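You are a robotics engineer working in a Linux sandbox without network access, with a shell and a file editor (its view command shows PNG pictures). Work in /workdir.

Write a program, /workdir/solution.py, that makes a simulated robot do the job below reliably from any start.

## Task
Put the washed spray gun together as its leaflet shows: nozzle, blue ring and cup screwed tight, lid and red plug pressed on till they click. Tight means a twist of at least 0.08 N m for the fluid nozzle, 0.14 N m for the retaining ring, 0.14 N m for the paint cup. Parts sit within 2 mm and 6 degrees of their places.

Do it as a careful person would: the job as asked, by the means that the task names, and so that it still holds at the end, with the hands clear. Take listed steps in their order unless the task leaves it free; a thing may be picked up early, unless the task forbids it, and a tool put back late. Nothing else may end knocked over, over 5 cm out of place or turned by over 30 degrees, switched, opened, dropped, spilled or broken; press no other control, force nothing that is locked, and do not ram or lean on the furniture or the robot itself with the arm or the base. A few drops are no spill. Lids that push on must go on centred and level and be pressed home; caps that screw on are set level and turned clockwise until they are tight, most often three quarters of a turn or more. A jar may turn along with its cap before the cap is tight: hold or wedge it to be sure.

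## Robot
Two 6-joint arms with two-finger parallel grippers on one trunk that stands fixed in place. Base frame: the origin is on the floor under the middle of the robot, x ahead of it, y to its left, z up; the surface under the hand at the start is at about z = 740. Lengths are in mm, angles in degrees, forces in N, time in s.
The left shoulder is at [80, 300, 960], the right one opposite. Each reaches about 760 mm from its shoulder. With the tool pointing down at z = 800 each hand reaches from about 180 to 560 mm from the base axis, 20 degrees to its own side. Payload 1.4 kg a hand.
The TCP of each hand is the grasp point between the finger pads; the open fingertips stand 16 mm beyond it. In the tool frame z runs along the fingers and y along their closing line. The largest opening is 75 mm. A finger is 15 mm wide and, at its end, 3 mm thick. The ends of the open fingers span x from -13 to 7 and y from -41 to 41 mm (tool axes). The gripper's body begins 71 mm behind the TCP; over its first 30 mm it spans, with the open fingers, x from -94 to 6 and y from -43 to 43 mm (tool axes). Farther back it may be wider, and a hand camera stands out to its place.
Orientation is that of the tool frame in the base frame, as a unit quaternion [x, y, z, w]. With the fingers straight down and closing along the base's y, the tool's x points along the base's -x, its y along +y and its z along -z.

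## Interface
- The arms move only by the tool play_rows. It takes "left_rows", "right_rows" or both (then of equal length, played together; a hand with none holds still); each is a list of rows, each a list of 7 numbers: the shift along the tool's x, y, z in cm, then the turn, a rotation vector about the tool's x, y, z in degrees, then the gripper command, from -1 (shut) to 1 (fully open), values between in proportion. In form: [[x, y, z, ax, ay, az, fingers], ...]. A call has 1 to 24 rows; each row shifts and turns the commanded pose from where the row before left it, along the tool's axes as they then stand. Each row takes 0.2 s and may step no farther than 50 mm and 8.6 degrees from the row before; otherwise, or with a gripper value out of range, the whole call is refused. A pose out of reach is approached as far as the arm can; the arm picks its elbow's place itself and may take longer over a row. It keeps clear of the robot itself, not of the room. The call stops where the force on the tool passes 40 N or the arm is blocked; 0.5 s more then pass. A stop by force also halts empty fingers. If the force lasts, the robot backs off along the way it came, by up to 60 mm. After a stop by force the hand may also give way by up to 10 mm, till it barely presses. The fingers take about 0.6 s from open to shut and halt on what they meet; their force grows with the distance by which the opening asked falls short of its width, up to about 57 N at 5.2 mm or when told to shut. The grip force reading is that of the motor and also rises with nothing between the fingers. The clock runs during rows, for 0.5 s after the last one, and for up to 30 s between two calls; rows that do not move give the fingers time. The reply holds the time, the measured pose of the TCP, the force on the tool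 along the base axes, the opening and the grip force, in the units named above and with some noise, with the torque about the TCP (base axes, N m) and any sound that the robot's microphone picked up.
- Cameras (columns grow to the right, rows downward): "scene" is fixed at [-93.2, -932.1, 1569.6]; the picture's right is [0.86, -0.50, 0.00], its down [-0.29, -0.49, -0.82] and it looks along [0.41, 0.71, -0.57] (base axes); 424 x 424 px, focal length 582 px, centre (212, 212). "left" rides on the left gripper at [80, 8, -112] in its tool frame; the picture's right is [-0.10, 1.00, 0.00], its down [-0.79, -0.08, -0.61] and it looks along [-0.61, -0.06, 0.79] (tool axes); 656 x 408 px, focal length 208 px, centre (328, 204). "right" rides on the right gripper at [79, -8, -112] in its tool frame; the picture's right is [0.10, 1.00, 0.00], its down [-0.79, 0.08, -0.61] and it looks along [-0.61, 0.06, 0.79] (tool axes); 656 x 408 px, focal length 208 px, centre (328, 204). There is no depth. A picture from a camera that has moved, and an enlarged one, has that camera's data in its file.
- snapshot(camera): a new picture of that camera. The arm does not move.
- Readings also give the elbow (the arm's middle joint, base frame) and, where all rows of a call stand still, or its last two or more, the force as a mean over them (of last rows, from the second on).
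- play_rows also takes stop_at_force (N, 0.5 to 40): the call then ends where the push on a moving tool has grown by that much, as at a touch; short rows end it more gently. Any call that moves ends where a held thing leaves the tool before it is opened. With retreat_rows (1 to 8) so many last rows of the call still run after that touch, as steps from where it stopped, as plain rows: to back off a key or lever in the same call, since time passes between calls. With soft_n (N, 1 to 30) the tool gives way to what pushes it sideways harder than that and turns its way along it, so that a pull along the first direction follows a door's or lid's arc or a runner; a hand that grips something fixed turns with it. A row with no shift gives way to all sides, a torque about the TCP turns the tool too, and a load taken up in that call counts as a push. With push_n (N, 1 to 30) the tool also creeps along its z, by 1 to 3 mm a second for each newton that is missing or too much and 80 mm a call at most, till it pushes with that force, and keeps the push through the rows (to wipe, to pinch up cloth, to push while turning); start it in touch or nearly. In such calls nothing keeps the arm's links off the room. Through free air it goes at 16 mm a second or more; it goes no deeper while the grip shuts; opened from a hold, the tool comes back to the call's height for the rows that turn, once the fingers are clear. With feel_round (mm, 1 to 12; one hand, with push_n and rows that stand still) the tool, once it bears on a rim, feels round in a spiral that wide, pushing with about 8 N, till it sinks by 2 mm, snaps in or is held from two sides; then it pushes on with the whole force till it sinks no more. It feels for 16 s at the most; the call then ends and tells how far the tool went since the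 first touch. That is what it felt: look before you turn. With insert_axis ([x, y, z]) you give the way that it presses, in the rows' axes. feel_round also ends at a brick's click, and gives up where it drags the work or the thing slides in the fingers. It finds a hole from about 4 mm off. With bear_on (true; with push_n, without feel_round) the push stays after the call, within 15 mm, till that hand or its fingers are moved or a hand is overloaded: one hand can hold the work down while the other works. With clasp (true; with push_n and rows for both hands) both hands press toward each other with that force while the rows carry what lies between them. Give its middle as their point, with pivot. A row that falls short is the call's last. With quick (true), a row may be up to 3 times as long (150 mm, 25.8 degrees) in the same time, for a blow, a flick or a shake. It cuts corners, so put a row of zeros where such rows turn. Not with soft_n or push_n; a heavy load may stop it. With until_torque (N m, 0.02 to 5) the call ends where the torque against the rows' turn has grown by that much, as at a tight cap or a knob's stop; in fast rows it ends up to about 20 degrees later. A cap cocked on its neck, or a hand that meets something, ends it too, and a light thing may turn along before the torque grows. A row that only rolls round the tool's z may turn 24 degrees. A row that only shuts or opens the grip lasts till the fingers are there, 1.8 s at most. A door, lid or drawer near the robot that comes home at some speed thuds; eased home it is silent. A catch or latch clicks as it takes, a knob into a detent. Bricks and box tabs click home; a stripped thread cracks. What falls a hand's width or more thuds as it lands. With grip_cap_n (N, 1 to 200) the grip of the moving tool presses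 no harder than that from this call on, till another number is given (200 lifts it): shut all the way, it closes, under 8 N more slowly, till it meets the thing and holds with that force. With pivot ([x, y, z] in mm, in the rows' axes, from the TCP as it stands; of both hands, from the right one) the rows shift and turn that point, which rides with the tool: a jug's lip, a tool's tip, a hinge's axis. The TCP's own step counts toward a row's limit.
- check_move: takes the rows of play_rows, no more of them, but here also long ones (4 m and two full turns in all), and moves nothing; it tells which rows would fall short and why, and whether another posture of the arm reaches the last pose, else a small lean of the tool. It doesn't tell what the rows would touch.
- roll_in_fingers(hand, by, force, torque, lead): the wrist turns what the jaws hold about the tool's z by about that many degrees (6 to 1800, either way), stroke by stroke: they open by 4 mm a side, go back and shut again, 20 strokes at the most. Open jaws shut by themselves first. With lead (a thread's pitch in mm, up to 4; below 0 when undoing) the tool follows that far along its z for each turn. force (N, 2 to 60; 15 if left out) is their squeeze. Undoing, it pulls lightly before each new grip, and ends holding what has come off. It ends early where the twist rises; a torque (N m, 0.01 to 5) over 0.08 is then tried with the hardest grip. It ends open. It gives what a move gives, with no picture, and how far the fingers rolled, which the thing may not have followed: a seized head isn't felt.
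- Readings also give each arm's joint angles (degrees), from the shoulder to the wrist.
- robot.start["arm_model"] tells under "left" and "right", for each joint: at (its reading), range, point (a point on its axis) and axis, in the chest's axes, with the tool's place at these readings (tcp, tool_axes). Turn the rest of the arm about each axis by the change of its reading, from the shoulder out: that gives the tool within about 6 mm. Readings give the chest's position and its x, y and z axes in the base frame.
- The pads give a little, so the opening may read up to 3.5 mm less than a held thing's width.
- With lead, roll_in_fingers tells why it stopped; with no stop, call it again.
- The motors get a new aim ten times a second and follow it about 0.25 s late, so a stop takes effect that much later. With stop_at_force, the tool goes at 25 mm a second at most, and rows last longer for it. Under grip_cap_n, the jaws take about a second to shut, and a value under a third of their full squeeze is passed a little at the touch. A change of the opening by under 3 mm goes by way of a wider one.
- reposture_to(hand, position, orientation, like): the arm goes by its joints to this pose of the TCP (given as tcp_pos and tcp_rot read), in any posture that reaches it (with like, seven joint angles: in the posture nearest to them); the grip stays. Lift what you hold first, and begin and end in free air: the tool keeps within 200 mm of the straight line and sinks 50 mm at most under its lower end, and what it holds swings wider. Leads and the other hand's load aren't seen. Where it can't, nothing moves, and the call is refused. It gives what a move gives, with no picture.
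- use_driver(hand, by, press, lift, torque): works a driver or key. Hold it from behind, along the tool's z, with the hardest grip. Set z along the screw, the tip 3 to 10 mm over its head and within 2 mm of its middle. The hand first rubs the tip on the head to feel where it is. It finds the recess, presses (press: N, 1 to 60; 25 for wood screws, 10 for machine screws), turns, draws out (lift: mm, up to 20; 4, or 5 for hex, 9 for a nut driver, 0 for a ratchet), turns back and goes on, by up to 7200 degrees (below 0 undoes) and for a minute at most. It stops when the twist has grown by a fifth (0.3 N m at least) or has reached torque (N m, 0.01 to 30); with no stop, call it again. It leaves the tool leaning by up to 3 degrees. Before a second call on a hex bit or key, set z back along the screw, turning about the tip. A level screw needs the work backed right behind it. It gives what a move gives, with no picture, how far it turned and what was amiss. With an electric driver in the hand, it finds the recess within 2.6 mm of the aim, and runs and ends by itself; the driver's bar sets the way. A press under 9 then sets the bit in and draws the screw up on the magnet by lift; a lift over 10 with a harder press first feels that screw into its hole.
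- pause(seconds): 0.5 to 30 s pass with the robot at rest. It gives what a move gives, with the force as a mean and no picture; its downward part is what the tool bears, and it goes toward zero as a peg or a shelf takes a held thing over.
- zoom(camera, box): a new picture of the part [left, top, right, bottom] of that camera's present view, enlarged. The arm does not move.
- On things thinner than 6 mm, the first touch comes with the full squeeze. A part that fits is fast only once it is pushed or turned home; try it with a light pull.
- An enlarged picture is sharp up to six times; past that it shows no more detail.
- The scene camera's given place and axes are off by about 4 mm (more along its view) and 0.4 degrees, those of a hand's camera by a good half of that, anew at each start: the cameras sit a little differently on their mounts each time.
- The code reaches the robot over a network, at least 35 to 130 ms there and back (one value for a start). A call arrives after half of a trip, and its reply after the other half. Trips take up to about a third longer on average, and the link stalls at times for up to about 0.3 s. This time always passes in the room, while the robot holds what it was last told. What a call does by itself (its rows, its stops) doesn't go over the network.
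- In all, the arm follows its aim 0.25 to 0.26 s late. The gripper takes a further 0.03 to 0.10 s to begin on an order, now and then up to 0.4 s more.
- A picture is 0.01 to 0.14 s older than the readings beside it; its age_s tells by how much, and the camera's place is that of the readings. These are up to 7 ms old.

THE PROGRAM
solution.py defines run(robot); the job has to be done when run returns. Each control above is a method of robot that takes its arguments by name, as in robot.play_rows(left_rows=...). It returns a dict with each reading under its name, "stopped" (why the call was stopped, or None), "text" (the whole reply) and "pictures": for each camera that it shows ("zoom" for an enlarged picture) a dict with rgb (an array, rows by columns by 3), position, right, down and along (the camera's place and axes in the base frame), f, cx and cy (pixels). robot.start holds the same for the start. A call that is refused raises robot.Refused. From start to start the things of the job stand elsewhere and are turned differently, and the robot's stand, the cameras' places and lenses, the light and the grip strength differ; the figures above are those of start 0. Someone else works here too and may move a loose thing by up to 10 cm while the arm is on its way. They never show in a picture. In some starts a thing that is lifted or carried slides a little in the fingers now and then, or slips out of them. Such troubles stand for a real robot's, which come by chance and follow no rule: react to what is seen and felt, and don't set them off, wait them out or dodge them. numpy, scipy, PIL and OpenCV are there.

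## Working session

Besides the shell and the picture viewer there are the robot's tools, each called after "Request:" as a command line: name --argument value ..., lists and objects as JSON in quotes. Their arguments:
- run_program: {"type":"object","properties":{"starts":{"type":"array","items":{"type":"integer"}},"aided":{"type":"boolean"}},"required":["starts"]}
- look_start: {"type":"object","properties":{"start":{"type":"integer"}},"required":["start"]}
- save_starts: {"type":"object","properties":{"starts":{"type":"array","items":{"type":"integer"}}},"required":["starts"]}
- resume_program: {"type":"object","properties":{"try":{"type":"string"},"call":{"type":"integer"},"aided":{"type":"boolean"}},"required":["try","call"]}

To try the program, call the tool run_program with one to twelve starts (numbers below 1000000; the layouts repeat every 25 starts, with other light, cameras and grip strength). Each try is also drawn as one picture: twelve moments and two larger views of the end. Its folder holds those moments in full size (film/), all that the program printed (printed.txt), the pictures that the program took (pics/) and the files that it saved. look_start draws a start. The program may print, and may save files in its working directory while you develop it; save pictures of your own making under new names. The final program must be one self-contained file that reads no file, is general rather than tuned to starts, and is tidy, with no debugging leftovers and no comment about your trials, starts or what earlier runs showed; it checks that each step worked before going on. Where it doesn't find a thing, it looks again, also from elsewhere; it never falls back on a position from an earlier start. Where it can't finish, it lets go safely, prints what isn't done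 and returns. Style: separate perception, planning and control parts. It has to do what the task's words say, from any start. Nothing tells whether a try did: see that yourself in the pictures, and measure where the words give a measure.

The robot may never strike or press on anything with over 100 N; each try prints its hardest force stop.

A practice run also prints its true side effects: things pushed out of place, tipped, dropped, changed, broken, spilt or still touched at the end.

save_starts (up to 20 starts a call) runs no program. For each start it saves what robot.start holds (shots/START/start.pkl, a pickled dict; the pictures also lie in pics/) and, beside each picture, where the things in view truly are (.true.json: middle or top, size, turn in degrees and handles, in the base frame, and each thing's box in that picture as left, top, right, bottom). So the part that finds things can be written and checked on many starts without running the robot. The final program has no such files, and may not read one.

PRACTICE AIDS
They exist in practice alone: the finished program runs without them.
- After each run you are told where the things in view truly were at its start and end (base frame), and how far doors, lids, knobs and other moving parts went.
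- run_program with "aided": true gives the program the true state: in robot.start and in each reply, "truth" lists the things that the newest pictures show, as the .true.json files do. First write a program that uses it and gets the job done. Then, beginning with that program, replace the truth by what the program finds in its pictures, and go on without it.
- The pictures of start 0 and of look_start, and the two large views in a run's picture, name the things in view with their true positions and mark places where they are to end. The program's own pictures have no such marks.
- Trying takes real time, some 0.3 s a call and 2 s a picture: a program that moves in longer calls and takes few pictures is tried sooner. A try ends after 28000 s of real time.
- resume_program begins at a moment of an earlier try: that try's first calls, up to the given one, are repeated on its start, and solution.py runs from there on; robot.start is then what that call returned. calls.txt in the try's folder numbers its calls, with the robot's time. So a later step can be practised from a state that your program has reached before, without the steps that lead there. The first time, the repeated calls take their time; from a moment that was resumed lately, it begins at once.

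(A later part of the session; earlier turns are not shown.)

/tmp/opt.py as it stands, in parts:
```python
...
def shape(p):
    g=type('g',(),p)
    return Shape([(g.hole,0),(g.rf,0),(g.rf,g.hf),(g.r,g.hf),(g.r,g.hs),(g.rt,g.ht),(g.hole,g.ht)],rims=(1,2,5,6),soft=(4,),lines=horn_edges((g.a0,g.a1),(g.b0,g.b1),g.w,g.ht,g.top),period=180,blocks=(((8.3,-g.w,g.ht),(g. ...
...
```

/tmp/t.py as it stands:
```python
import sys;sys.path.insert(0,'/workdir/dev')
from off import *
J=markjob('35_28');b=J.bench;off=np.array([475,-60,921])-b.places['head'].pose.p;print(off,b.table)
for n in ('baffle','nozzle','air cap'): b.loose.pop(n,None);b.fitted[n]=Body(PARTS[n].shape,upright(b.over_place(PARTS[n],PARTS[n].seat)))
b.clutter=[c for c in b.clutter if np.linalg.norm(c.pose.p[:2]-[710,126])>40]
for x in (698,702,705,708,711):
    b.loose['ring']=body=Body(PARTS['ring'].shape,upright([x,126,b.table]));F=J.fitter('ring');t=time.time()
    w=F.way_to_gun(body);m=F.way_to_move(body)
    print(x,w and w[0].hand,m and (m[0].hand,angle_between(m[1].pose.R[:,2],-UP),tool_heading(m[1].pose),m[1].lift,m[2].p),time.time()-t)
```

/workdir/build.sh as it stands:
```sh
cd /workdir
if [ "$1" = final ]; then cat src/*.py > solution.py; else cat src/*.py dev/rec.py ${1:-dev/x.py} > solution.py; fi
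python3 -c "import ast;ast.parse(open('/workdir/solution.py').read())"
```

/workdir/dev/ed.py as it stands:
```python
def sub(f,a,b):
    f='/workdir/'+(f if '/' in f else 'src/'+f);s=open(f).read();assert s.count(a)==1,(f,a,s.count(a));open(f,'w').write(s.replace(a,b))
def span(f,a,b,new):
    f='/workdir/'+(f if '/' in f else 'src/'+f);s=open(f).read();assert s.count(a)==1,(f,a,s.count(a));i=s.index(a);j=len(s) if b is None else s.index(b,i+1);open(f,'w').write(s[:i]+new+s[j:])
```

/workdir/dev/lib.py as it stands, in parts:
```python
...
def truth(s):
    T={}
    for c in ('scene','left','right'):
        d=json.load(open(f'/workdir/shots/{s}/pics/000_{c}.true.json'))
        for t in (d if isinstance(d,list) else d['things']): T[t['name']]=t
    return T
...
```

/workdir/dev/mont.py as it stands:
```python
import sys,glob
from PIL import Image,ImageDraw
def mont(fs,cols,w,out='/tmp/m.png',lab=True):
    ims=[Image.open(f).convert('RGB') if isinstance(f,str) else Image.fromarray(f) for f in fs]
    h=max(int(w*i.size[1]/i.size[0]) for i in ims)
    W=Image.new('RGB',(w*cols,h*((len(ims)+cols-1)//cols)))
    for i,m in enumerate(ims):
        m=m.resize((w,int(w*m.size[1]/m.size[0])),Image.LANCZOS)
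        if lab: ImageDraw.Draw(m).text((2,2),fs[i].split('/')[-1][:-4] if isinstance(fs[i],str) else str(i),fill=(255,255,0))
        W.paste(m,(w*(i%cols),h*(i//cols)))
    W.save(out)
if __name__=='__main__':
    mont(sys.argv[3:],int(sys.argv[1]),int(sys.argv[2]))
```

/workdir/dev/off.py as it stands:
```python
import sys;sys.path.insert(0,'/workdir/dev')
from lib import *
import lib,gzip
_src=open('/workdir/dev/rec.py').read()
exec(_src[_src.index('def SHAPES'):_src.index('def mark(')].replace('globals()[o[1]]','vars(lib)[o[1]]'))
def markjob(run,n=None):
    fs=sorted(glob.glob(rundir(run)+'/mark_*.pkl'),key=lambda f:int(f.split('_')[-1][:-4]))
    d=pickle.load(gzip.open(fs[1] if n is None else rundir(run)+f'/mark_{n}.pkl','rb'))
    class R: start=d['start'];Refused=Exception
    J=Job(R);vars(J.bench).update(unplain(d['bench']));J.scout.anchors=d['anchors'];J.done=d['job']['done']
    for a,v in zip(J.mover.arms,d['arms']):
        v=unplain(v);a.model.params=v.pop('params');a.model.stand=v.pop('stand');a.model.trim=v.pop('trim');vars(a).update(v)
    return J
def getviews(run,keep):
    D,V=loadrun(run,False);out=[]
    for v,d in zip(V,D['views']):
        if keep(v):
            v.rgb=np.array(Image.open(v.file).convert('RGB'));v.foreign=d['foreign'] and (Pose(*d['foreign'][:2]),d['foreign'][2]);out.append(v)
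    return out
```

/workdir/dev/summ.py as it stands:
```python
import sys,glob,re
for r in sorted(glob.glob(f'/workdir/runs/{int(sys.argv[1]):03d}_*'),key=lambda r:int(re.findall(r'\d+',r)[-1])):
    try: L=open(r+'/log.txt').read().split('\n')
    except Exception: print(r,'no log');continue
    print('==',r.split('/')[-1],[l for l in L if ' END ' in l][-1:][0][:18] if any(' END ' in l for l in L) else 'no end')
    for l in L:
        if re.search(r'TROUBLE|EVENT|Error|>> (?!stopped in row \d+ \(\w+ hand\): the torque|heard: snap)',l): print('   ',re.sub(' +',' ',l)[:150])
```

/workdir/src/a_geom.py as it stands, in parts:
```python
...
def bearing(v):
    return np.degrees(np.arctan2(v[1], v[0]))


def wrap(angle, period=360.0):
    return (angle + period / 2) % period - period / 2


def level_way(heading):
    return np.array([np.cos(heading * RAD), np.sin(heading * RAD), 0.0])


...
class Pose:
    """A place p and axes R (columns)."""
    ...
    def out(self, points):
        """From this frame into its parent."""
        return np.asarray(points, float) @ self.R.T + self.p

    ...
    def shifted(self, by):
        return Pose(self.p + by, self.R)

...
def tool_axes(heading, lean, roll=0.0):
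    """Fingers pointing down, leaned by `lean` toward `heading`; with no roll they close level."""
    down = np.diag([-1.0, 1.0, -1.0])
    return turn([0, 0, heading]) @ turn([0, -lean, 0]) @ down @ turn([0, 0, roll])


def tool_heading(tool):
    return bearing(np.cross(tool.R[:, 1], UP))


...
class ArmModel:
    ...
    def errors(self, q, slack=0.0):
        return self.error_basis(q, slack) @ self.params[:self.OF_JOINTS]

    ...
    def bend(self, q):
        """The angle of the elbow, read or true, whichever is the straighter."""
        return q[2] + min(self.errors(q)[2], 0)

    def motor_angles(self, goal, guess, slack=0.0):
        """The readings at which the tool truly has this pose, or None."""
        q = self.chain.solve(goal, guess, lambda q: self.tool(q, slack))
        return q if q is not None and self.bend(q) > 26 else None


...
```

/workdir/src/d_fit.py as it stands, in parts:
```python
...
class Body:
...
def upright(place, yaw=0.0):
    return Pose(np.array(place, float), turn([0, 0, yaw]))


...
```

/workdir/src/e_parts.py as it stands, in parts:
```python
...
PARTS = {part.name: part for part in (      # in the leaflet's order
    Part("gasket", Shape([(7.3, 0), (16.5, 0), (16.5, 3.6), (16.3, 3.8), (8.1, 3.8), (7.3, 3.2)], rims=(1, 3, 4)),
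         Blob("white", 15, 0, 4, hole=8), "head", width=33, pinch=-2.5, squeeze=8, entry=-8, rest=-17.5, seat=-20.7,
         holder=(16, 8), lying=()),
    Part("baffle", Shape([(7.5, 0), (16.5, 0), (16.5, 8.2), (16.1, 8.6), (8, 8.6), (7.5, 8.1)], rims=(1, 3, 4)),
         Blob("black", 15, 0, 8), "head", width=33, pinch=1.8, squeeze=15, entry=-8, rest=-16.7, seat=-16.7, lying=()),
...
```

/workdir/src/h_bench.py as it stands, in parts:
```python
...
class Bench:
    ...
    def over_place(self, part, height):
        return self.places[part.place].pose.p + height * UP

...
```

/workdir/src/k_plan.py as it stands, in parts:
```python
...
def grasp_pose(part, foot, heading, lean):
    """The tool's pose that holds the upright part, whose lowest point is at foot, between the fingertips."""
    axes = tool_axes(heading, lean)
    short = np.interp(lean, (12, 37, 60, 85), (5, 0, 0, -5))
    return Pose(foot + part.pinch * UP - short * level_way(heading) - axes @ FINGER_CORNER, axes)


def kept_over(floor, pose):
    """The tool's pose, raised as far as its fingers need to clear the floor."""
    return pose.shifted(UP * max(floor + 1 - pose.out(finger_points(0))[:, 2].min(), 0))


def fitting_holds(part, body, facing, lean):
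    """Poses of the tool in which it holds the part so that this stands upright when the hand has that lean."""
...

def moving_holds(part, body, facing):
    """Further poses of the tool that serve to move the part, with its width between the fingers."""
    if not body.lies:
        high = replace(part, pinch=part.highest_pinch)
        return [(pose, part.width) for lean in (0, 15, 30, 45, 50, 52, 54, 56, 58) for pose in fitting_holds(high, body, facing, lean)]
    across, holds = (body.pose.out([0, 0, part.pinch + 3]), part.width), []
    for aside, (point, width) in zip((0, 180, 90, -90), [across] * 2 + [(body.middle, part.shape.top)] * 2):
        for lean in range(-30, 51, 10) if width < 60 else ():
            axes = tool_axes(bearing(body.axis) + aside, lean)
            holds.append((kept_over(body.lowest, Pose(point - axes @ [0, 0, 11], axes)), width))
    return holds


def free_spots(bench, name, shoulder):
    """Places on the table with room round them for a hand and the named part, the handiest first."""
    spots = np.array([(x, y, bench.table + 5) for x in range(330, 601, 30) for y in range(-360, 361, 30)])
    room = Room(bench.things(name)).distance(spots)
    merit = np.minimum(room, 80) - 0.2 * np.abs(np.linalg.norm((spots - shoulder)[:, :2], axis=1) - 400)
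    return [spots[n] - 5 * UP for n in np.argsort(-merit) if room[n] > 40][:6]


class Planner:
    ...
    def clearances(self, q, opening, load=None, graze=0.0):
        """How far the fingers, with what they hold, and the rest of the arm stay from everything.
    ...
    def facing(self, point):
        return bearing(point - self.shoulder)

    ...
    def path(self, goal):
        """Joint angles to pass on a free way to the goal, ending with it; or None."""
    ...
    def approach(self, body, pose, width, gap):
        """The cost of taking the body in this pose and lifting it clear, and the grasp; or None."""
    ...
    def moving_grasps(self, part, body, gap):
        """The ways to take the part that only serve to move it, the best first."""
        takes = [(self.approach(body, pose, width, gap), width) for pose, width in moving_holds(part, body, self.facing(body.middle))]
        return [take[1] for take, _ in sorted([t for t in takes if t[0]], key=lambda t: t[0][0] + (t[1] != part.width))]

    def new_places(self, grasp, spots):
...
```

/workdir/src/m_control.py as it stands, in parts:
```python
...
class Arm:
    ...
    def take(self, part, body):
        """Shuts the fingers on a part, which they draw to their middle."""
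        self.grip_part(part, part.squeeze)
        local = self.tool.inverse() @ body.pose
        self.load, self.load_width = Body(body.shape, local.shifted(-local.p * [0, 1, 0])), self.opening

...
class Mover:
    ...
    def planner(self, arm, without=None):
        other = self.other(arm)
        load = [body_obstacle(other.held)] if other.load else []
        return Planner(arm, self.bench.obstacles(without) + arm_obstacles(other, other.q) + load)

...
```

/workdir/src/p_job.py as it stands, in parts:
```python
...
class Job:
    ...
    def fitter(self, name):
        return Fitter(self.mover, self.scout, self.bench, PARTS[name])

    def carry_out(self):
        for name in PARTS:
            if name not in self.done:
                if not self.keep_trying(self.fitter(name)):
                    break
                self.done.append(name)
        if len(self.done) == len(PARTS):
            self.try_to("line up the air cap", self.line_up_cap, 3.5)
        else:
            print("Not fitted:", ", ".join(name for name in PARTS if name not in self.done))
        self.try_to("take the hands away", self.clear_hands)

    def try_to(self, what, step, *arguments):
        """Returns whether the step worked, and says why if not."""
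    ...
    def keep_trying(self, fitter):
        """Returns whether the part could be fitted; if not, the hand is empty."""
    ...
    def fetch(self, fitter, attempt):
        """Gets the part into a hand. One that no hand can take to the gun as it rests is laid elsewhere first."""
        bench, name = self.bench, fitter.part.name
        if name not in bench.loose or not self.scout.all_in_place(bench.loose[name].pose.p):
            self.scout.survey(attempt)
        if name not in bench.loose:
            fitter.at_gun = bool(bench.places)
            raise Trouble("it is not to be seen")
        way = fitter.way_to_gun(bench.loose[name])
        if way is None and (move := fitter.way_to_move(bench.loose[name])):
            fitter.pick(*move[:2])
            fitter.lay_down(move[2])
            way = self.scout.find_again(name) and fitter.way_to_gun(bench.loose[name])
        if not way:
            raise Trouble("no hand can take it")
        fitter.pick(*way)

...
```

```bash
cd /workdir && cat > /tmp/t2.py <<'E'
import sys;sys.path.insert(0,'/workdir/dev')
from off import *
J=markjob('35_28');b=J.bench
for n in ('baffle','nozzle','air cap'): b.loose.pop(n,None);b.fitted[n]=Body(PARTS[n].shape,upright(b.over_place(PARTS[n],PARTS[n].seat)))
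b.clutter=[c for c in b.clutter if np.linalg.norm(c.pose.p[:2]-[710,126])>40]
print({n:v.pose.p for n,v in b.loose.items()})
part=PARTS['ring']
for x in (702,706,710):
  body=Body(part.shape,upright([x,126,b.table]));b.loose['ring']=body;F=J.fitter('ring')
  for arm in J.mover.arms[:1]:
    P=F.planner(arm);fac=P.facing(body.middle)
    for lean in (50,54,58,62,66,70,75):
        pose=grasp_pose(replace(part,pinch=part.highest_pinch),body.pose.p,fac,lean)
        q=arm.model.motor_angles(pose,np.array([-fac,25,90,30,90,0]))
        if q is None: print(x,lean,None);continue
        print(x,lean,q,'bend %.1f'%arm.model.bend(q),'err',arm.model.errors(q),np.round(P.clearances(q,56,graze=4),1))
E
python3 /tmp/t2.py; grep -n "ring" runs/035_start28/log.txt | head -20
```

```text
{'strainer': array([ 400.23, -180.68,  735.1 ]), 'plug': array([ 609.95, -229.08,  740.86]), 'filter': array([ 525.09, -238.37,  746.66]), 'cup': array([ 527.63, -293.06,  743.38]), 'lid': array([ 323.52, -323.47,  735.91])}
702 50 None
702 54 None
702 58 [14.8  75.67 50.25  1.5  90.5   0.8 ] bend 50.3 err [  0.38  -7.79  17.43 -13.83  -0.65  -0.51] [17.6  3.5]
702 62 [14.8  73.61 58.09 -8.28 90.48  0.85] bend 58.1 err [  0.4   -6.34  14.6  -12.45  -0.61  -0.54] [17.6 -7.1]
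702 66 [ 14.79  72.99  63.28 -16.86  90.47   0.9 ] bend 63.3 err [  0.41  -5.59  13.25 -11.84  -0.57  -0.59] [ 17.6 -17.8]
702 70 [ 14.79  73.22  67.03 -24.84  90.46   0.96] bend 67.0 err [  0.42  -5.1   12.44 -11.52  -0.53  -0.63] [ 17.6 -28.4]
702 75 [ 14.78  74.44  70.12 -34.15  90.46   1.02] bend 70.1 err [  0.43  -4.67  11.85 -11.35  -0.49  -0.69] [ 17.6 -41.6]
706 50 None
706 54 None
706 58 [14.72 77.54 46.35  3.52 90.51  0.8 ] bend 46.4 err [  0.37  -8.75  19.4  -14.84  -0.66  -0.51] [17.6  3.5]
706 62 [14.72 74.84 55.48 -6.9  90.49  0.85] bend 55.5 err [  0.39  -6.75  15.45 -12.88  -0.62  -0.55] [17.6 -7.1]
706 66 [ 14.71  74.01  61.05 -15.66  90.47   0.9 ] bend 61.1 err [  0.4   -5.87  13.82 -12.13  -0.58  -0.59] [ 17.6 -17.8]
706 70 [ 14.71  74.12  65.01 -23.73  90.47   0.96] bend 65.0 err [  0.41  -5.31  12.88 -11.74  -0.54  -0.64] [ 17.6 -28.4]
706 75 [ 14.7   75.25  68.24 -33.09  90.46   1.03] bend 68.2 err [  0.42  -4.85  12.22 -11.53  -0.5   -0.7 ] [ 17.6 -41.6]
710 50 None
710 54 None
710 58 None
710 62 [14.64 76.2  52.59 -5.38 90.5   0.86] bend 52.6 err [  0.38  -7.27  16.53 -13.43  -0.62  -0.56] [17.6 -7.1]
710 66 [ 14.63  75.11  58.67 -14.38  90.48   0.91] bend 58.7 err [  0.39  -6.2   14.49 -12.47  -0.59  -0.6 ] [ 17.6 -17.8]
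710 70 [ 14.63  75.08  62.87 -22.56  90.48   0.96] bend 62.9 err [  0.4   -5.56  13.39 -12.    -0.55  -0.64] [ 17.6 -28.4]
710 75 [ 14.63  76.1   66.28 -31.98  90.47   1.03] bend 66.3 err [  0.41  -5.06  12.63 -11.73  -0.51  -0.7 ] [ 17.6 -41.6]
18:  64    spot_part: ring left guess [413.16  80.81 734.97] -> NONE (Fit(ring[408.55  91.81 734.73] y0.0 t0.0 s0.34 n425) c0.74) TRUE 714 126 740 y-115 t0
20:  66    spot_part: ring left guess [413.16  80.81 734.97] -> NONE (Fit(ring[399.76  84.22 735.13] y0.0 t0.0 s0.35 n419) c0.74) TRUE 714 126 740 y-115 t0
22:  69    spot_part: ring right guess [ 518.85 -128.62  734.97] -> NONE (Fit(ring[ 532.42 -117.26  735.03] y-0.0 t0.0 s0.29 n416) c0.74) TRUE 714 126 740 y-115 t0
24:  71    spot_part: ring right guess [ 518.85 -128.62  734.97] -> NONE (Fit(ring[ 535.94 -126.08  734.74] y0.0 t0.0 s0.30 n415) c0.74) TRUE 714 126 740 y-115 t0
26:  73    spot_part: ring right guess [ 590.83 -258.68  734.97] -> NONE (Fit(ring[ 597.17 -239.    734.76] y-0.0 t0.0 s0.29 n393) c0.74) TRUE 714 126 740 y-115 t0
28:  74    spot_part: ring right guess [ 590.83 -258.68  734.97] -> NONE (Fit(ring[ 597.11 -239.07  735.22] y-0.0 t0.0 s0.32 n417) c0.74) TRUE 714 126 740 y-115 t0
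54: 110  bring
59: 118  bring: None [ 0.08 -0.45  5.91] tilt [ 0.05 -0.08] F[-1.2  0.4 -1.7] T0.01 op31.6 TRUE 476 -59 926 y-108 t1
91: 159  bring
96: 165  bring: None [0.13 0.39 5.41] tilt [-0.    0.07] F[-1.  -0.3 -1. ] T-0.03 op31.5 TRUE 475 -59 925 y-85 t1
125: 197  bring
130: 203  bring: None [ 0.26 -0.14  5.97] tilt [-0.05 -0.08] F[-0.4  1.2 -0.8] T0.02 op18.3 TRUE 476 -59 927 y-126 t0
182: 301  bring
187: 309  bring: None [-0.03 -0.5  21.34] tilt [-0.1   0.02] line 0.2 F[-4.2  4.6 -1.6] T0.03 op27.9 TRUE 474 -60 943 y-89 t0
207: 329 == mark ring call 329 t None cpu 59
208: 329 MOUNT ring 0
214: 381    spot_part: ring right guess [ 517.38 -124.73  734.97] -> NONE (Fit(ring[ 536.78 -123.57  734.97] y-0.0 t0.0 s0.31 n417) c0.81) TRUE 714 126 740 y-115 t0
216: 383    spot_part: ring right guess [ 517.38 -124.73  734.97] -> NONE (Fit(ring[ 536.13 -126.65  735.54] y-0.0 t0.0 s0.30 n415) c0.81) TRUE 714 126 740 y-115 t0
218: 385    spot_part: ring right guess [ 582.43 -254.25  734.97] -> NONE (Fit(ring[ 565.96 -240.4   735.49] y0.0 t0.0 s0.34 n380) c0.81) TRUE 714 126 740 y-115 t0
220: 386    spot_part: ring right guess [ 582.43 -254.25  734.97] -> NONE (Fit(ring[ 591.15 -256.62  735.3 ] y0.0 t0.0 s0.32 n416) c0.81) TRUE 714 126 740 y-115 t0
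```

```bash
cd /workdir && ls shots runs | tr '\n' ' '; python3 - <<'E'
import sys;sys.path.insert(0,'/workdir/dev')
from lib import *
import os
for s in sorted(map(int,os.listdir('shots'))):
    T=truth(s)
    print(s,' '.join(f"{n.split()[-1][:4]}({t['centre'][0]:.0f},{t['centre'][1]:.0f})" for n,t in T.items() if 'centre' in t and n in ('head gasket','air baffle','fluid nozzle','air cap','retaining ring','stick filter','paint cup','paint strainer','cup lid','vent plug')))
E
```

```text
runs: 002_start0 003_start1 004_start1 005_start1 006_start1 007_start1 008_start1 009_start1 010_start1 011_start1 012_start1 013_start1 014_start1 015_start1 016_start1 017_start1 018_start1 019_start1 020_start1 021_start1 022_start1 023_start1 024_start0 024_start1 024_start10 024_start11 024_start2 024_start3 024_start4 024_start5 024_start6 024_start7 024_start8 024_start9 025_start1 025_start2 026_start1 026_start2 026_start3 027_start3 028_start3 029_start3 030_start3 031_start3 032_start3 033_start0 033_start1 033_start3 034_start10 034_start11 034_start2 034_start25 034_start26 034_start28 034_start4 034_start5 034_start6 034_start7 034_start8 034_start9 035_start1 035_start10 035_start2 035_start28 035_start4 035_start6 035_start7 035_start8 036_start2 036_start6 036_start7 037_start10  shots: 0 1 10 11 2 3 4 5 6 7 8 9 0 gask(455,142) baff(368,195) cap(609,91) filt(535,-235) stra(372,-153) nozz(651,167) ring(553,162) cup(535,-290) lid(330,-319) plug(620,-225)
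1 gask(455,142) baff(381,163) cap(569,129) filt(535,-235) stra(331,-219) nozz(511,225) ring(605,232) cup(535,-290) lid(360,-335) plug(620,-225)
2 gask(455,142) baff(342,75) cap(520,122) filt(535,-235) stra(411,-245) nozz(523,252) ring(608,123) cup(535,-290) lid(331,-303) plug(620,-225)
3 gask(455,142) baff(424,82) cap(565,119) filt(535,-235) stra(409,-179) nozz(506,139) ring(714,126) cup(535,-290) lid(333,-321) plug(620,-225)
4 gask(455,142) baff(348,183) cap(605,106) filt(535,-235) stra(421,-142) nozz(599,182) ring(522,114) cup(535,-290) lid(384,-254) plug(620,-225)
5 gask(455,142) baff(340,205) cap(631,118) filt(535,-235) stra(331,-146) nozz(535,191) ring(543,133) cup(535,-290) lid(421,-319) plug(620,-225)
6 gask(455,142) baff(402,216) cap(533,145) filt(535,-235) stra(419,-193) nozz(401,138) ring(659,169) cup(535,-290) lid(319,-276) plug(620,-225)
7 gask(455,142) baff(327,80) cap(571,16) filt(535,-235) stra(336,-120) nozz(638,217) ring(533,119) cup(535,-290) lid(334,-257) plug(620,-225)
8 gask(455,142) baff(534,171) cap(640,114) filt(535,-235) stra(446,-241) nozz(644,211) ring(555,106) cup(535,-290) lid(439,-341) plug(620,-225)
9 gask(455,142) baff(570,238) cap(399,63) filt(535,-235) stra(349,-157) nozz(631,105) ring(560,92) cup(535,-290) lid(374,-293) plug(620,-225)
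10 gask(455,142) baff(515,227) cap(645,102) filt(535,-235) stra(406,-243) nozz(384,234) ring(577,223) cup(535,-290) lid(442,-325) plug(620,-225)
11 gask(455,142) baff(577,155) cap(529,95) filt(535,-235) stra(357,-142) nozz(437,90) ring(637,198) cup(535,-290) lid(322,-270) plug(620,-225)
```

```bash
cd /workdir && cat dev/ed.py && python3 - <<'E'
import sys;sys.path.insert(0,'/workdir/dev')
from ed import *
span('k_plan','def moving_holds','def free_spots','''def moving_holds(part, body, facing):
    """Further holds that serve to move the part, as (the tool's pose, the width between the fingers, a cost).

    The fingers may stop short of the middle of a far part, and take a lying one by its ends.
    """
    if not body.lies:
        high = replace(part, pinch=part.highest_pinch)
        poses = [pose for lean in (0, 15, 30, 45, 50, 52, 54, 56, 58) for pose in fitting_holds(high, body, facing, lean)]
        return [(pose.shifted(-short * part.width * level_way(tool_heading(pose))), part.width, 3 * short)
                for pose in poses for short in ((0, 0.07, 0.14, 0.2) if abs(wrap(tool_heading(pose) - facing)) < 31 else (0,))]
    across, holds = (body.pose.out([0, 0, part.pinch + 3]), part.width, 0), []
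    for aside, (point, width, cost) in zip((0, 180, 90, -90), [across] * 2 + [(body.middle, part.shape.top, 1)] * 2):
        for lean in range(-30, 51, 10) if width < 60 else ():
            axes = tool_axes(bearing(body.axis) + aside, lean)
            holds.append((kept_over(body.lowest, Pose(point - axes @ [0, 0, 11], axes)), width, cost))
    return holds


''')
sub('k_plan','''        takes = [(self.approach(body, pose, width, gap), width) for pose, width in moving_holds(part, body, self.facing(body.middle))]
        return [take[1] for take, _ in sorted([t for t in takes if t[0]], key=lambda t: t[0][0] + (t[1] != part.width))]
''','''        takes = [(take[0] + cost, take[1]) for pose, width, cost in moving_holds(part, body, self.facing(body.middle))
                 if (take := self.approach(body, pose, width, gap))]
        return [grasp for _, grasp in sorted(takes, key=lambda take: take[0])]
''')
E
sed -i 's/for x in (698,702,705,708,711)/for x in (700,706,710,714,718)/' /tmp/t.py; timeout 500 python3 /tmp/t.py
```

```text
def sub(f,a,b):
    f='/workdir/'+(f if '/' in f else 'src/'+f);s=open(f).read();assert s.count(a)==1,(f,a,s.count(a));open(f,'w').write(s.replace(a,b))
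def span(f,a,b,new):
    f='/workdir/'+(f if '/' in f else 'src/'+f);s=open(f).read();assert s.count(a)==1,(f,a,s.count(a));i=s.index(a);j=len(s) if b is None else s.index(b,i+1);open(f,'w').write(s[:i]+new+s[j:])
[9.36 1.35 4.94] 734.965771042056
700 None ('left', np.float64(56.0), np.float64(-15.20965789838473), array([ 0. ,  0. , 35.4]), array([323.75,   6.95, 763.32])) 9.619111061096191
706 None None 12.844158411026001
710 None None 12.701391220092773
714 None None 12.910341262817383
718 None None 12.971776247024536Traceback (most recent call last):
  File "<stdin>", line 3, in <module>
  File "/workdir/dev/ed.py", line 4, in span
    f='/workdir/'+(f if '/' in f else 'src/'+f);s=open(f).read();assert s.count(a)==1,(f,a,s.count(a));i=s.index(a);j=len(s) if b is None else s.index(b,i+1);open(f,'w').write(s[:i]+new+s[j:])
                                                  ~~~~^^^
FileNotFoundError: [Errno 2] No such file or directory: '/workdir/src/k_plan'
```

```bash
cd /workdir && sed -i "s#else 'src/'+f)#else 'src/'+f.replace('.py','')+'.py')#" dev/ed.py && python3 - <<'E'
import sys;sys.path.insert(0,'/workdir/dev')
from ed import *
span('k_plan','def moving_holds','def free_spots','''def moving_holds(part, body, facing):
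    """Further holds that serve to move the part, as (the tool's pose, the width between the fingers, a cost).

    The fingers may stop short of the middle of a far part, and take a lying one by its ends.
    """
    if not body.lies:
        high = replace(part, pinch=part.highest_pinch)
        poses = [pose for lean in (0, 15, 30, 45, 50, 52, 54, 56, 58) for pose in fitting_holds(high, body, facing, lean)]
        return [(pose.shifted(-short * part.width * level_way(tool_heading(pose))), part.width, 10 * short)
                for pose in poses for short in ((0, 0.07, 0.14, 0.2) if abs(wrap(tool_heading(pose) - facing)) < 31 else (0,))]
    across, holds = (body.pose.out([0, 0, part.pinch + 3]), part.width, 0), []
    for aside, (point, width, cost) in zip((0, 180, 90, -90), [across] * 2 + [(body.middle, part.shape.top, 1)] * 2):
        for lean in range(-30, 51, 10) if width < 60 else ():
            axes = tool_axes(bearing(body.axis) + aside, lean)
            holds.append((kept_over(body.lowest, Pose(point - axes @ [0, 0, 11], axes)), width, cost))
    return holds


''')
sub('k_plan','''        takes = [(self.approach(body, pose, width, gap), width) for pose, width in moving_holds(part, body, self.facing(body.middle))]
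        return [take[1] for take, _ in sorted([t for t in takes if t[0]], key=lambda t: t[0][0] + (t[1] != part.width))]
''','''        takes = [(take[0] + cost, take[1]) for pose, width, cost in moving_holds(part, body, self.facing(body.middle))
                 if (take := self.approach(body, pose, width, gap))]
        return [grasp for _, grasp in sorted(takes, key=lambda take: take[0])]
''')
E
sed -i 's/m\[1\].lift,m\[2\].p/m[1].pose.out(FINGER_CORNER),m[1].lift,m[2].p/' /tmp/t.py; timeout 500 python3 /tmp/t.py
```

```text
[9.36 1.35 4.94] 734.965771042056
700 None ('left', np.float64(56.0), np.float64(-15.20965789838473), array([700.  , 126.  , 748.57]), array([ 0. ,  0. , 35.4]), array([323.75,   6.95, 763.32])) 11.38056492805481
706 None ('left', np.float64(56.0), np.float64(-15.074849409550795), array([703.03, 126.8 , 748.57]), array([ 0. ,  0. , 35.4]), array([321.68,   9.24, 763.32])) 11.13459324836731
710 None ('left', np.float64(56.0), np.float64(-14.986266653544927), array([704.05, 127.59, 748.57]), array([ 0. ,  0. , 35.4]), array([319.62,  11.53, 763.32])) 11.221621751785278
714 None None 20.571725845336914
718 None None 20.393696308135986
```

```bash
cd /workdir && cat dev/x.py && sh build.sh
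```

```text
RESUME=None
```

Request:
run_program --starts '[28,4,8,0]' --aided true

```text
start 28: the program ran to its end; ended at 0 s after 0 calls; force stops 0; side effects: none; picture: runs/038_start28/film.png
truly, at the start (base frame, mm): head gasket middle [455.0, 142.0, 758.0], turned -90.0 degrees; air baffle middle [424.0, 82.0, 744.0], turned -81.0 degrees; air cap middle [565.0, 119.0, 757.0], turned -128.0 degrees; stick filter middle [535.0, -235.0, 765.0], turned -90.0 degrees; paint strainer middle [409.0, -179.0, 750.0], turned -114.0 degrees; fluid nozzle middle [506.0, 139.0, 751.0], turned -119.0 degrees; retaining ring middle [714.0, 126.0, 752.0], turned -115.0 degrees; paint cup middle [535.0, -290.0, 790.0], turned -90.0 degrees; cup lid middle [333.0, -321.0, 751.0], turned -63.0 degrees; vent plug middle [620.0, -225.0, 755.0], turned -90.0 degrees; holly diamond middle [500.0, 300.0, 746.0], turned -7.0 degrees; walnut diamond middle [495.0, 370.0, 746.0], turned 5.0 degrees; walnut diamond middle [610.0, 300.0, 746.0], turned 3.0 degrees; holly diamond middle [605.0, 370.0, 746.0], turned -4.0 degrees; padauk square middle [705.0, 295.0, 746.0], turned -95.0 degrees; candle stand top middle [590.0, 545.0, 753.0], turned -90.0 degrees
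truly, at the end (base frame, mm): head gasket middle [455.0, 142.0, 758.0], turned -90.0 degrees; air baffle middle [424.0, 82.0, 744.0], turned -81.0 degrees; air cap middle [565.0, 119.0, 757.0], turned -128.0 degrees; stick filter middle [535.0, -235.0, 765.0], turned -90.0 degrees; paint strainer middle [409.0, -179.0, 750.0], turned -114.0 degrees; fluid nozzle middle [506.0, 139.0, 751.0], turned -119.0 degrees; retaining ring middle [714.0, 126.0, 752.0], turned -115.0 degrees; paint cup middle [535.0, -290.0, 790.0], turned -90.0 degrees; cup lid middle [333.0, -321.0, 751.0], turned -63.0 degrees; vent plug middle [620.0, -225.0, 755.0], turned -90.0 degrees; holly diamond middle [500.0, 300.0, 746.0], turned -7.0 degrees; walnut diamond middle [495.0, 370.0, 746.0], turned 5.0 degrees; walnut diamond middle [610.0, 300.0, 746.0], turned 3.0 degrees; holly diamond middle [605.0, 370.0, 746.0], turned -4.0 degrees; padauk square middle [705.0, 295.0, 746.0], turned -95.0 degrees; candle stand top middle [590.0, 545.0, 753.0], turned -90.0 degrees
aces[part.place].pose.p + height * UP
           ~~~~~~~~~~~^^^^^^^^^^^^
KeyError: 'head'

done 0

start 4: the program ran to its end; ended at 0 s after 0 calls; force stops 0; side effects: none; picture: runs/038_start4/film.png
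truly, at the start (base frame, mm): head gasket middle [455.0, 142.0, 758.0], turned -90.0 degrees; air baffle middle [348.0, 183.0, 744.0], turned -57.0 degrees; air cap middle [605.0, 106.0, 757.0], turned -63.0 degrees; stick filter middle [535.0, -235.0, 765.0], turned -90.0 degrees; paint strainer middle [421.0, -142.0, 750.0], turned -103.0 degrees; fluid nozzle middle [599.0, 182.0, 751.0], turned -74.0 degrees; retaining ring middle [522.0, 114.0, 752.0], turned -119.0 degrees; paint cup middle [535.0, -290.0, 790.0], turned -90.0 degrees; cup lid middle [384.0, -254.0, 751.0], turned -95.0 degrees; vent plug middle [620.0, -225.0, 755.0], turned -90.0 degrees; holly diamond middle [500.0, 300.0, 746.0], turned -7.0 degrees; walnut diamond middle [495.0, 370.0, 746.0], turned 5.0 degrees; walnut diamond middle [610.0, 300.0, 746.0], turned 3.0 degrees; holly diamond middle [605.0, 370.0, 746.0], turned -4.0 degrees; padauk square middle [705.0, 295.0, 746.0], turned -95.0 degrees; candle stand top middle [590.0, 545.0, 753.0], turned -90.0 degrees
truly, at the end (base frame, mm): head gasket middle [455.0, 142.0, 758.0], turned -90.0 degrees; air baffle middle [348.0, 183.0, 744.0], turned -57.0 degrees; air cap middle [605.0, 106.0, 757.0], turned -63.0 degrees; stick filter middle [535.0, -235.0, 765.0], turned -90.0 degrees; paint strainer middle [421.0, -142.0, 750.0], turned -103.0 degrees; fluid nozzle middle [599.0, 182.0, 751.0], turned -74.0 degrees; retaining ring middle [522.0, 114.0, 752.0], turned -119.0 degrees; paint cup middle [535.0, -290.0, 790.0], turned -90.0 degrees; cup lid middle [384.0, -254.0, 751.0], turned -95.0 degrees; vent plug middle [620.0, -225.0, 755.0], turned -90.0 degrees; holly diamond middle [500.0, 300.0, 746.0], turned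 -7.0 degrees; walnut diamond middle [495.0, 370.0, 746.0], turned 5.0 degrees; walnut diamond middle [610.0, 300.0, 746.0], turned 3.0 degrees; holly diamond middle [605.0, 370.0, 746.0], turned -4.0 degrees; padauk square middle [705.0, 295.0, 746.0], turned -95.0 degrees; candle stand top middle [590.0, 545.0, 753.0], turned -90.0 degrees
aces[part.place].pose.p + height * UP
           ~~~~~~~~~~~^^^^^^^^^^^^
KeyError: 'head'

done 0

start 8: the program ran to its end; ended at 0 s after 0 calls; force stops 0; side effects: none; picture: runs/038_start8/film.png
truly, at the start (base frame, mm): head gasket middle [455.0, 142.0, 758.0], turned -90.0 degrees; air baffle middle [534.0, 171.0, 744.0], turned -119.0 degrees; air cap middle [640.0, 114.0, 757.0], turned -98.0 degrees; stick filter middle [535.0, -235.0, 765.0], turned -90.0 degrees; paint strainer middle [446.0, -241.0, 750.0], turned -56.0 degrees; fluid nozzle middle [644.0, 211.0, 751.0], turned -116.0 degrees; retaining ring middle [555.0, 106.0, 752.0], turned -73.0 degrees; paint cup middle [535.0, -290.0, 790.0], turned -90.0 degrees; cup lid middle [439.0, -341.0, 751.0], turned -93.0 degrees; vent plug middle [620.0, -225.0, 755.0], turned -90.0 degrees; holly diamond middle [500.0, 300.0, 746.0], turned -7.0 degrees; walnut diamond middle [495.0, 370.0, 746.0], turned 5.0 degrees; walnut diamond middle [610.0, 300.0, 746.0], turned 3.0 degrees; holly diamond middle [605.0, 370.0, 746.0], turned -4.0 degrees; padauk square middle [705.0, 295.0, 746.0], turned -95.0 degrees; candle stand top middle [590.0, 545.0, 753.0], turned -90.0 degrees
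truly, at the end (base frame, mm): head gasket middle [455.0, 142.0, 758.0], turned -90.0 degrees; air baffle middle [534.0, 171.0, 744.0], turned -119.0 degrees; air cap middle [640.0, 114.0, 757.0], turned -98.0 degrees; stick filter middle [535.0, -235.0, 765.0], turned -90.0 degrees; paint strainer middle [446.0, -241.0, 750.0], turned -56.0 degrees; fluid nozzle middle [644.0, 211.0, 751.0], turned -116.0 degrees; retaining ring middle [555.0, 106.0, 752.0], turned -73.0 degrees; paint cup middle [535.0, -290.0, 790.0], turned -90.0 degrees; cup lid middle [439.0, -341.0, 751.0], turned -93.0 degrees; vent plug middle [620.0, -225.0, 755.0], turned -90.0 degrees; holly diamond middle [500.0, 300.0, 746.0], turned -7.0 degrees; walnut diamond middle [495.0, 370.0, 746.0], turned 5.0 degrees; walnut diamond middle [610.0, 300.0, 746.0], turned 3.0 degrees; holly diamond middle [605.0, 370.0, 746.0], turned -4.0 degrees; padauk square middle [705.0, 295.0, 746.0], turned -95.0 degrees; candle stand top middle [590.0, 545.0, 753.0], turned -90.0 degrees
aces[part.place].pose.p + height * UP
           ~~~~~~~~~~~^^^^^^^^^^^^
KeyError: 'head'

done 0

start 0: the program ran to its end; ended at 0 s after 0 calls; force stops 0; side effects: none; picture: runs/038_start0/film.png
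truly, at the start (base frame, mm): head gasket middle [455.0, 142.0, 758.0], turned -90.0 degrees; air baffle middle [368.0, 195.0, 744.0], turned -90.0 degrees; air cap middle [609.0, 91.0, 757.0], turned -103.0 degrees; stick filter middle [535.0, -235.0, 765.0], turned -90.0 degrees; paint strainer middle [372.0, -153.0, 750.0], turned -53.0 degrees; fluid nozzle middle [651.0, 167.0, 751.0], turned -76.0 degrees; retaining ring middle [553.0, 162.0, 752.0], turned -94.0 degrees; paint cup middle [535.0, -290.0, 790.0], turned -90.0 degrees; cup lid middle [330.0, -319.0, 751.0], turned -71.0 degrees; vent plug middle [620.0, -225.0, 755.0], turned -90.0 degrees; holly diamond middle [500.0, 300.0, 746.0], turned -7.0 degrees; walnut diamond middle [495.0, 370.0, 746.0], turned 5.0 degrees; walnut diamond middle [610.0, 300.0, 746.0], turned 3.0 degrees; holly diamond middle [605.0, 370.0, 746.0], turned -4.0 degrees; padauk square middle [705.0, 295.0, 746.0], turned -95.0 degrees; candle stand top middle [590.0, 545.0, 753.0], turned -90.0 degrees
truly, at the end (base frame, mm): head gasket middle [455.0, 142.0, 758.0], turned -90.0 degrees; air baffle middle [368.0, 195.0, 744.0], turned -90.0 degrees; air cap middle [609.0, 91.0, 757.0], turned -103.0 degrees; stick filter middle [535.0, -235.0, 765.0], turned -90.0 degrees; paint strainer middle [372.0, -153.0, 750.0], turned -53.0 degrees; fluid nozzle middle [651.0, 167.0, 751.0], turned -76.0 degrees; retaining ring middle [553.0, 162.0, 752.0], turned -94.0 degrees; paint cup middle [535.0, -290.0, 790.0], turned -90.0 degrees; cup lid middle [330.0, -319.0, 751.0], turned -71.0 degrees; vent plug middle [620.0, -225.0, 755.0], turned -90.0 degrees; holly diamond middle [500.0, 300.0, 746.0], turned -7.0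 degrees; walnut diamond middle [495.0, 370.0, 746.0], turned 5.0 degrees; walnut diamond middle [610.0, 300.0, 746.0], turned 3.0 degrees; holly diamond middle [605.0, 370.0, 746.0], turned -4.0 degrees; padauk square middle [705.0, 295.0, 746.0], turned -95.0 degrees; candle stand top middle [590.0, 545.0, 753.0], turned -90.0 degrees
aces[part.place].pose.p + height * UP
           ~~~~~~~~~~~^^^^^^^^^^^^
KeyError: 'head'

done 0
```

```bash
cd /workdir && python3 - <<'E'
import sys;sys.path.insert(0,'/workdir/dev')
from ed import *
sub('p_job','''        for name in PARTS:
            if name not in self.done:
                if not self.keep_trying(self.fitter(name)):
                    break
                self.done.append(name)
''','''        for attempt in range(4):
            if not self.bench.places:
                self.try_to("look over the bench", self.scout.survey, attempt)
        for name in list(PARTS)[len(self.done):]:
            if not (self.bench.places and self.keep_trying(self.fitter(name))):
                break
            self.done.append(name)
''')
sub('p_job','fitter.at_gun = bool(bench.places)','fitter.at_gun = True')
E
sh build.sh; pip list 2>/dev/null | grep -i -E "flake|lint|mypy"
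```

```text
(no output)
```

Request:
run_program --starts '[28,4]' --aided true

```text
start 28: the program ran to its end; ended at 1408 s after 806 calls; force stops 0; side effects: none; picture: runs/039_start28/film.png
truly, at the start (base frame, mm): head gasket middle [455.0, 142.0, 758.0], turned -90.0 degrees; air baffle middle [424.0, 82.0, 744.0], turned -81.0 degrees; air cap middle [565.0, 119.0, 757.0], turned -128.0 degrees; stick filter middle [535.0, -235.0, 765.0], turned -90.0 degrees; paint strainer middle [409.0, -179.0, 750.0], turned -114.0 degrees; fluid nozzle middle [506.0, 139.0, 751.0], turned -119.0 degrees; retaining ring middle [714.0, 126.0, 752.0], turned -115.0 degrees; paint cup middle [535.0, -290.0, 790.0], turned -90.0 degrees; cup lid middle [333.0, -321.0, 751.0], turned -63.0 degrees; vent plug middle [620.0, -225.0, 755.0], turned -90.0 degrees; holly diamond middle [500.0, 300.0, 746.0], turned -7.0 degrees; walnut diamond middle [495.0, 370.0, 746.0], turned 5.0 degrees; walnut diamond middle [610.0, 300.0, 746.0], turned 3.0 degrees; holly diamond middle [605.0, 370.0, 746.0], turned -4.0 degrees; padauk square middle [705.0, 295.0, 746.0], turned -95.0 degrees; candle stand top middle [590.0, 545.0, 753.0], turned -90.0 degrees
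truly, at the end (base frame, mm): air cap middle [476.0, -60.0, 930.0], turned -90.0 degrees; fluid nozzle middle [475.0, -60.0, 925.0], turned -141.0 degrees; retaining ring middle [475.0, -60.0, 908.0], turned -163.0 degrees; paint cup middle [475.0, -145.0, 899.0], turned -84.0 degrees; cup lid middle [475.0, -145.0, 946.0], turned -37.0 degrees; vent plug middle [475.0, -145.0, 960.0], turned -81.0 degrees; walnut diamond middle [495.0, 370.0, 746.0], turned 5.0 degrees; holly diamond middle [500.0, 300.0, 746.0], turned -7.0 degrees; holly diamond middle [605.0, 370.0, 746.0], turned -4.0 degrees; walnut diamond middle [610.0, 300.0, 746.0], turned 3.0 degrees; candle stand top middle [590.0, 545.0, 753.0], turned -90.0 degrees
done 10

start 4: the program ran to its end; ended at 1412 s after 803 calls; force stops 0; side effects: none; picture: runs/039_start4/film.png
truly, at the start (base frame, mm): head gasket middle [455.0, 142.0, 758.0], turned -90.0 degrees; air baffle middle [348.0, 183.0, 744.0], turned -57.0 degrees; air cap middle [605.0, 106.0, 757.0], turned -63.0 degrees; stick filter middle [535.0, -235.0, 765.0], turned -90.0 degrees; paint strainer middle [421.0, -142.0, 750.0], turned -103.0 degrees; fluid nozzle middle [599.0, 182.0, 751.0], turned -74.0 degrees; retaining ring middle [522.0, 114.0, 752.0], turned -119.0 degrees; paint cup middle [535.0, -290.0, 790.0], turned -90.0 degrees; cup lid middle [384.0, -254.0, 751.0], turned -95.0 degrees; vent plug middle [620.0, -225.0, 755.0], turned -90.0 degrees; holly diamond middle [500.0, 300.0, 746.0], turned -7.0 degrees; walnut diamond middle [495.0, 370.0, 746.0], turned 5.0 degrees; walnut diamond middle [610.0, 300.0, 746.0], turned 3.0 degrees; holly diamond middle [605.0, 370.0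, 746.0], turned -4.0 degrees; padauk square middle [705.0, 295.0, 746.0], turned -95.0 degrees; candle stand top middle [590.0, 545.0, 753.0], turned -90.0 degrees
truly, at the end (base frame, mm): air cap middle [474.0, -60.0, 930.0], turned -89.0 degrees; retaining ring middle [475.0, -60.0, 908.0], turned -111.0 degrees; paint cup middle [475.0, -145.0, 898.0], turned -70.0 degrees; cup lid middle [475.0, -145.0, 946.0], turned -83.0 degrees; vent plug middle [475.0, -145.0, 960.0], turned -83.0 degrees; walnut diamond middle [495.0, 370.0, 746.0], turned 5.0 degrees; holly diamond middle [500.0, 300.0, 746.0], turned -7.0 degrees; holly diamond middle [605.0, 370.0, 746.0], turned -4.0 degrees; walnut diamond middle [610.0, 300.0, 746.0], turned 3.0 degrees; candle stand top middle [590.0, 545.0, 753.0], turned -90.0 degrees
done 10
```

```bash
cd /workdir; python3 dev/summ.py 39; grep -n -A45 "MOUNT ring" runs/039_start28/log.txt | cut -c1-190 | head -70
```

```text
== 039_start4  803 END cpu 192 [
     374 >> stopped in row 3 (left hand): it sank and bears again, or is held from two sides
     605 >> stopped in row 3 (right hand): it sank and bears again, or is held from two sides
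     751 >> stopped in row 3 (right hand): it sank and bears again, or is held from two sides
== 039_start28  806 END cpu 178 [
     396 >> stopped in row 3 (right hand): it sank and bears again, or is held from two sides
     749 >> stopped in row 3 (right hand): it sank and bears again, or is held from two sides
209: 323 MOUNT ring 0
210- 323  all_in_place [704.38 122.86 734.14]
211- 325   aim_camera: left True heading -16 dist 282
212- 326   spot_part: ring left guess [704.38 122.86 734.14] -> [-0.95 -1.14  0.46] y-0 s0.71 n409 c0.92 TRUE 714 126 740 y-115 t0
213- 326  way_to_gun: None
214- 326  way_to_gun: [right Grasp(ring[330.     0.   734.91] y-32.6 t0.0 take 48 lean 30 open 56.0 lift [ 0.  0. 45.] put 31 span [-29.  91.])]
215- 326  way_to_move: [left Grasp(ring[704.38 122.86 734.14] y-0.0 t0.0 take -15 lean 56 open 56.0 lift [ 0.   0.  35.4] put 0 span []) P[319.62  11.53 763.26]]
216- 326  pick left Grasp(ring[704.38 122.86 734.14] y-0.0 t0.0 take -15 lean 56 open 56.0 lift [ 0.   0.  35.4] put 0 span [])
217- 329   spot_part: ring left guess [704.38 122.86 734.14] -> [-3.53  1.12  0.77] y-0 s0.82 n397 c0.89 TRUE 714 126 740 y-115 t0
218- 334   spot_part: ring left guess [700.85 123.98 734.92] -> [1.18 0.08 0.93] y-0 s0.80 n345 c0.89 TRUE 714 126 740 y-115 t0
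219- 340   take: op41.4 F[ 1.2 -0.5 -0.1]
220- 342  pick: None [ 237.53  184.59 -127.93] tilt [0.05 0.01] F[-5.9  1.1  0. ] T0.03 op41.4 TRUE 714 128 792 y-116 t0
221- 342  lay_down P[319.62  11.53 763.26]
222- 356  lay_down: None  F[ 0.1 -0.6 -2.9] T-0.05 op56.6 TRUE 343 -1 740 y-148 t0
223- 358  aim_camera: right True heading 47 dist 242
224- 359  spot_part: ring right guess [332.71  -2.22 734.91] -> [0.15 0.73 0.21] y0 s0.57 n449 c0.84 TRUE 343 -1 740 y-148 t0
225- 359  way_to_gun: [right Grasp(ring[332.86  -1.49 735.13] y0.0 t0.0 take 48 lean 30 open 56.0 lift [ 0.  0. 45.] put 31 span [-29.  91.])]
226- 359  pick right Grasp(ring[332.86  -1.49 735.13] y0.0 t0.0 take 48 lean 30 open 56.0 lift [ 0.  0. 45.] put 31 span [-29.  91.])
227- 362   spot_part: ring right guess [332.86  -1.49 735.13] -> [-0.82 -0.4   0.97] y0 s0.69 n436 c0.87 TRUE 343 -1 740 y-148 t0
228- 366   spot_part: ring right guess [332.04  -1.89 736.1 ] -> [ 0.05  0.38 -0.65] y0 s0.89 n401 c0.87 TRUE 343 -1 740 y-148 t0
229- 369   take: op41.9 F[1.1 1.7 3. ]
230- 371  pick: None [-133.71   59.19 -118.24] tilt [0.11 0.09] F[ 0.7 -0.7 -3.2] T0.05 op41.9 TRUE 343 -2 801 y-148 t0
231- 371  bring
232- 374   aim_camera: left True heading -22 dist 332
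233- 375   anchor: right [ 1.3  -2.1  -0.07] span 5.6 s0.45 n702
234- 376   anchor: left [0.19 0.15 0.26] span 4.5 s0.48 n750
235- 376   relate: ring [ 1.61  1.79 48.37] tilt [-0.53 -0.68] moved [0.99 0.8  0.21] s0.70 n578 TRUE 476 -58 969 y-165 t0
236- 378  bring: None [-0.4  -0.07 33.59] tilt [-0.   -0.13] F[-6.4 -3.2 -3.1] T-0.02 op41.9 TRUE 473 -60 954 y-165 t0
237- 378  set_on
238- 378   line_up 9
239- 384    anchor: right [-0.93  1.06 -0.23] span 2.7 s0.59 n514
240- 385    relate: ring [-1.06  0.83  8.85] tilt [-0.25  0.33] moved [-0.07 -0.07 -0.02] s0.66 n570 TRUE 474 -59 929 y-165 t1
241- 387    anchor: right [-0.32  0.97  0.38] span 2.0 s0.58 n513
242- 388    relate: ring [-0.58 -0.09  8.63] tilt [0.05 0.02] moved [ 0.03  0.02 -0.01] s0.59 n568 TRUE 474 -60 929 y-165 t0
243- 388   line_up: None [-0.58 -0.09  8.63] tilt [0.05 0.02] F[1.7 1.9 0.6] T-0.03 op41.9 TRUE 474 -60 929 y-165 t0
244- 396      >> stopped in row 3 (right hand): it sank and bears again, or is held from two sides
245- 396   feel_in: F[-0.7 -0.6  2.9]
246- 399   feel_in: F[-3.6 -2.6  4.8]
247- 399   lower: None [  0.14   3.09 -13.14] tilt [-1.3  -0.66] F[-3.6 -2.6  4.8] T-0.02 op41.9 TRUE 475 -60 905 y-165 t9
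248- 400   anchor: right [ 1.34 -1.8   0.21] span 2.6 s0.64 n491
249- 401   anchor: left [ 0.07  0.21 -0.03] span 2.0 s0.54 n363
250- 401   relate: ring [ -1.65  -0.75 -11.43] tilt [7.16 4.3 ] moved [-2.78 -1.67  1.63] s0.62 n449 TRUE 475 -60 905 y-165 t9
251- 403   anchor: right [-1.5   1.4  -0.54] span 2.8 s0.58 n559
252- 404   relate: ring [-6.58 -2.48 23.6 ] tilt [8.76 5.31] moved [ 0.02  0.08 -0.11] s0.53 n554 TRUE 470 -61 939 y-165 t10
253- 404   line_up 9
254- 409    anchor: right [0.04 0.19 0.27] span 3.8 s0.58 n551
```

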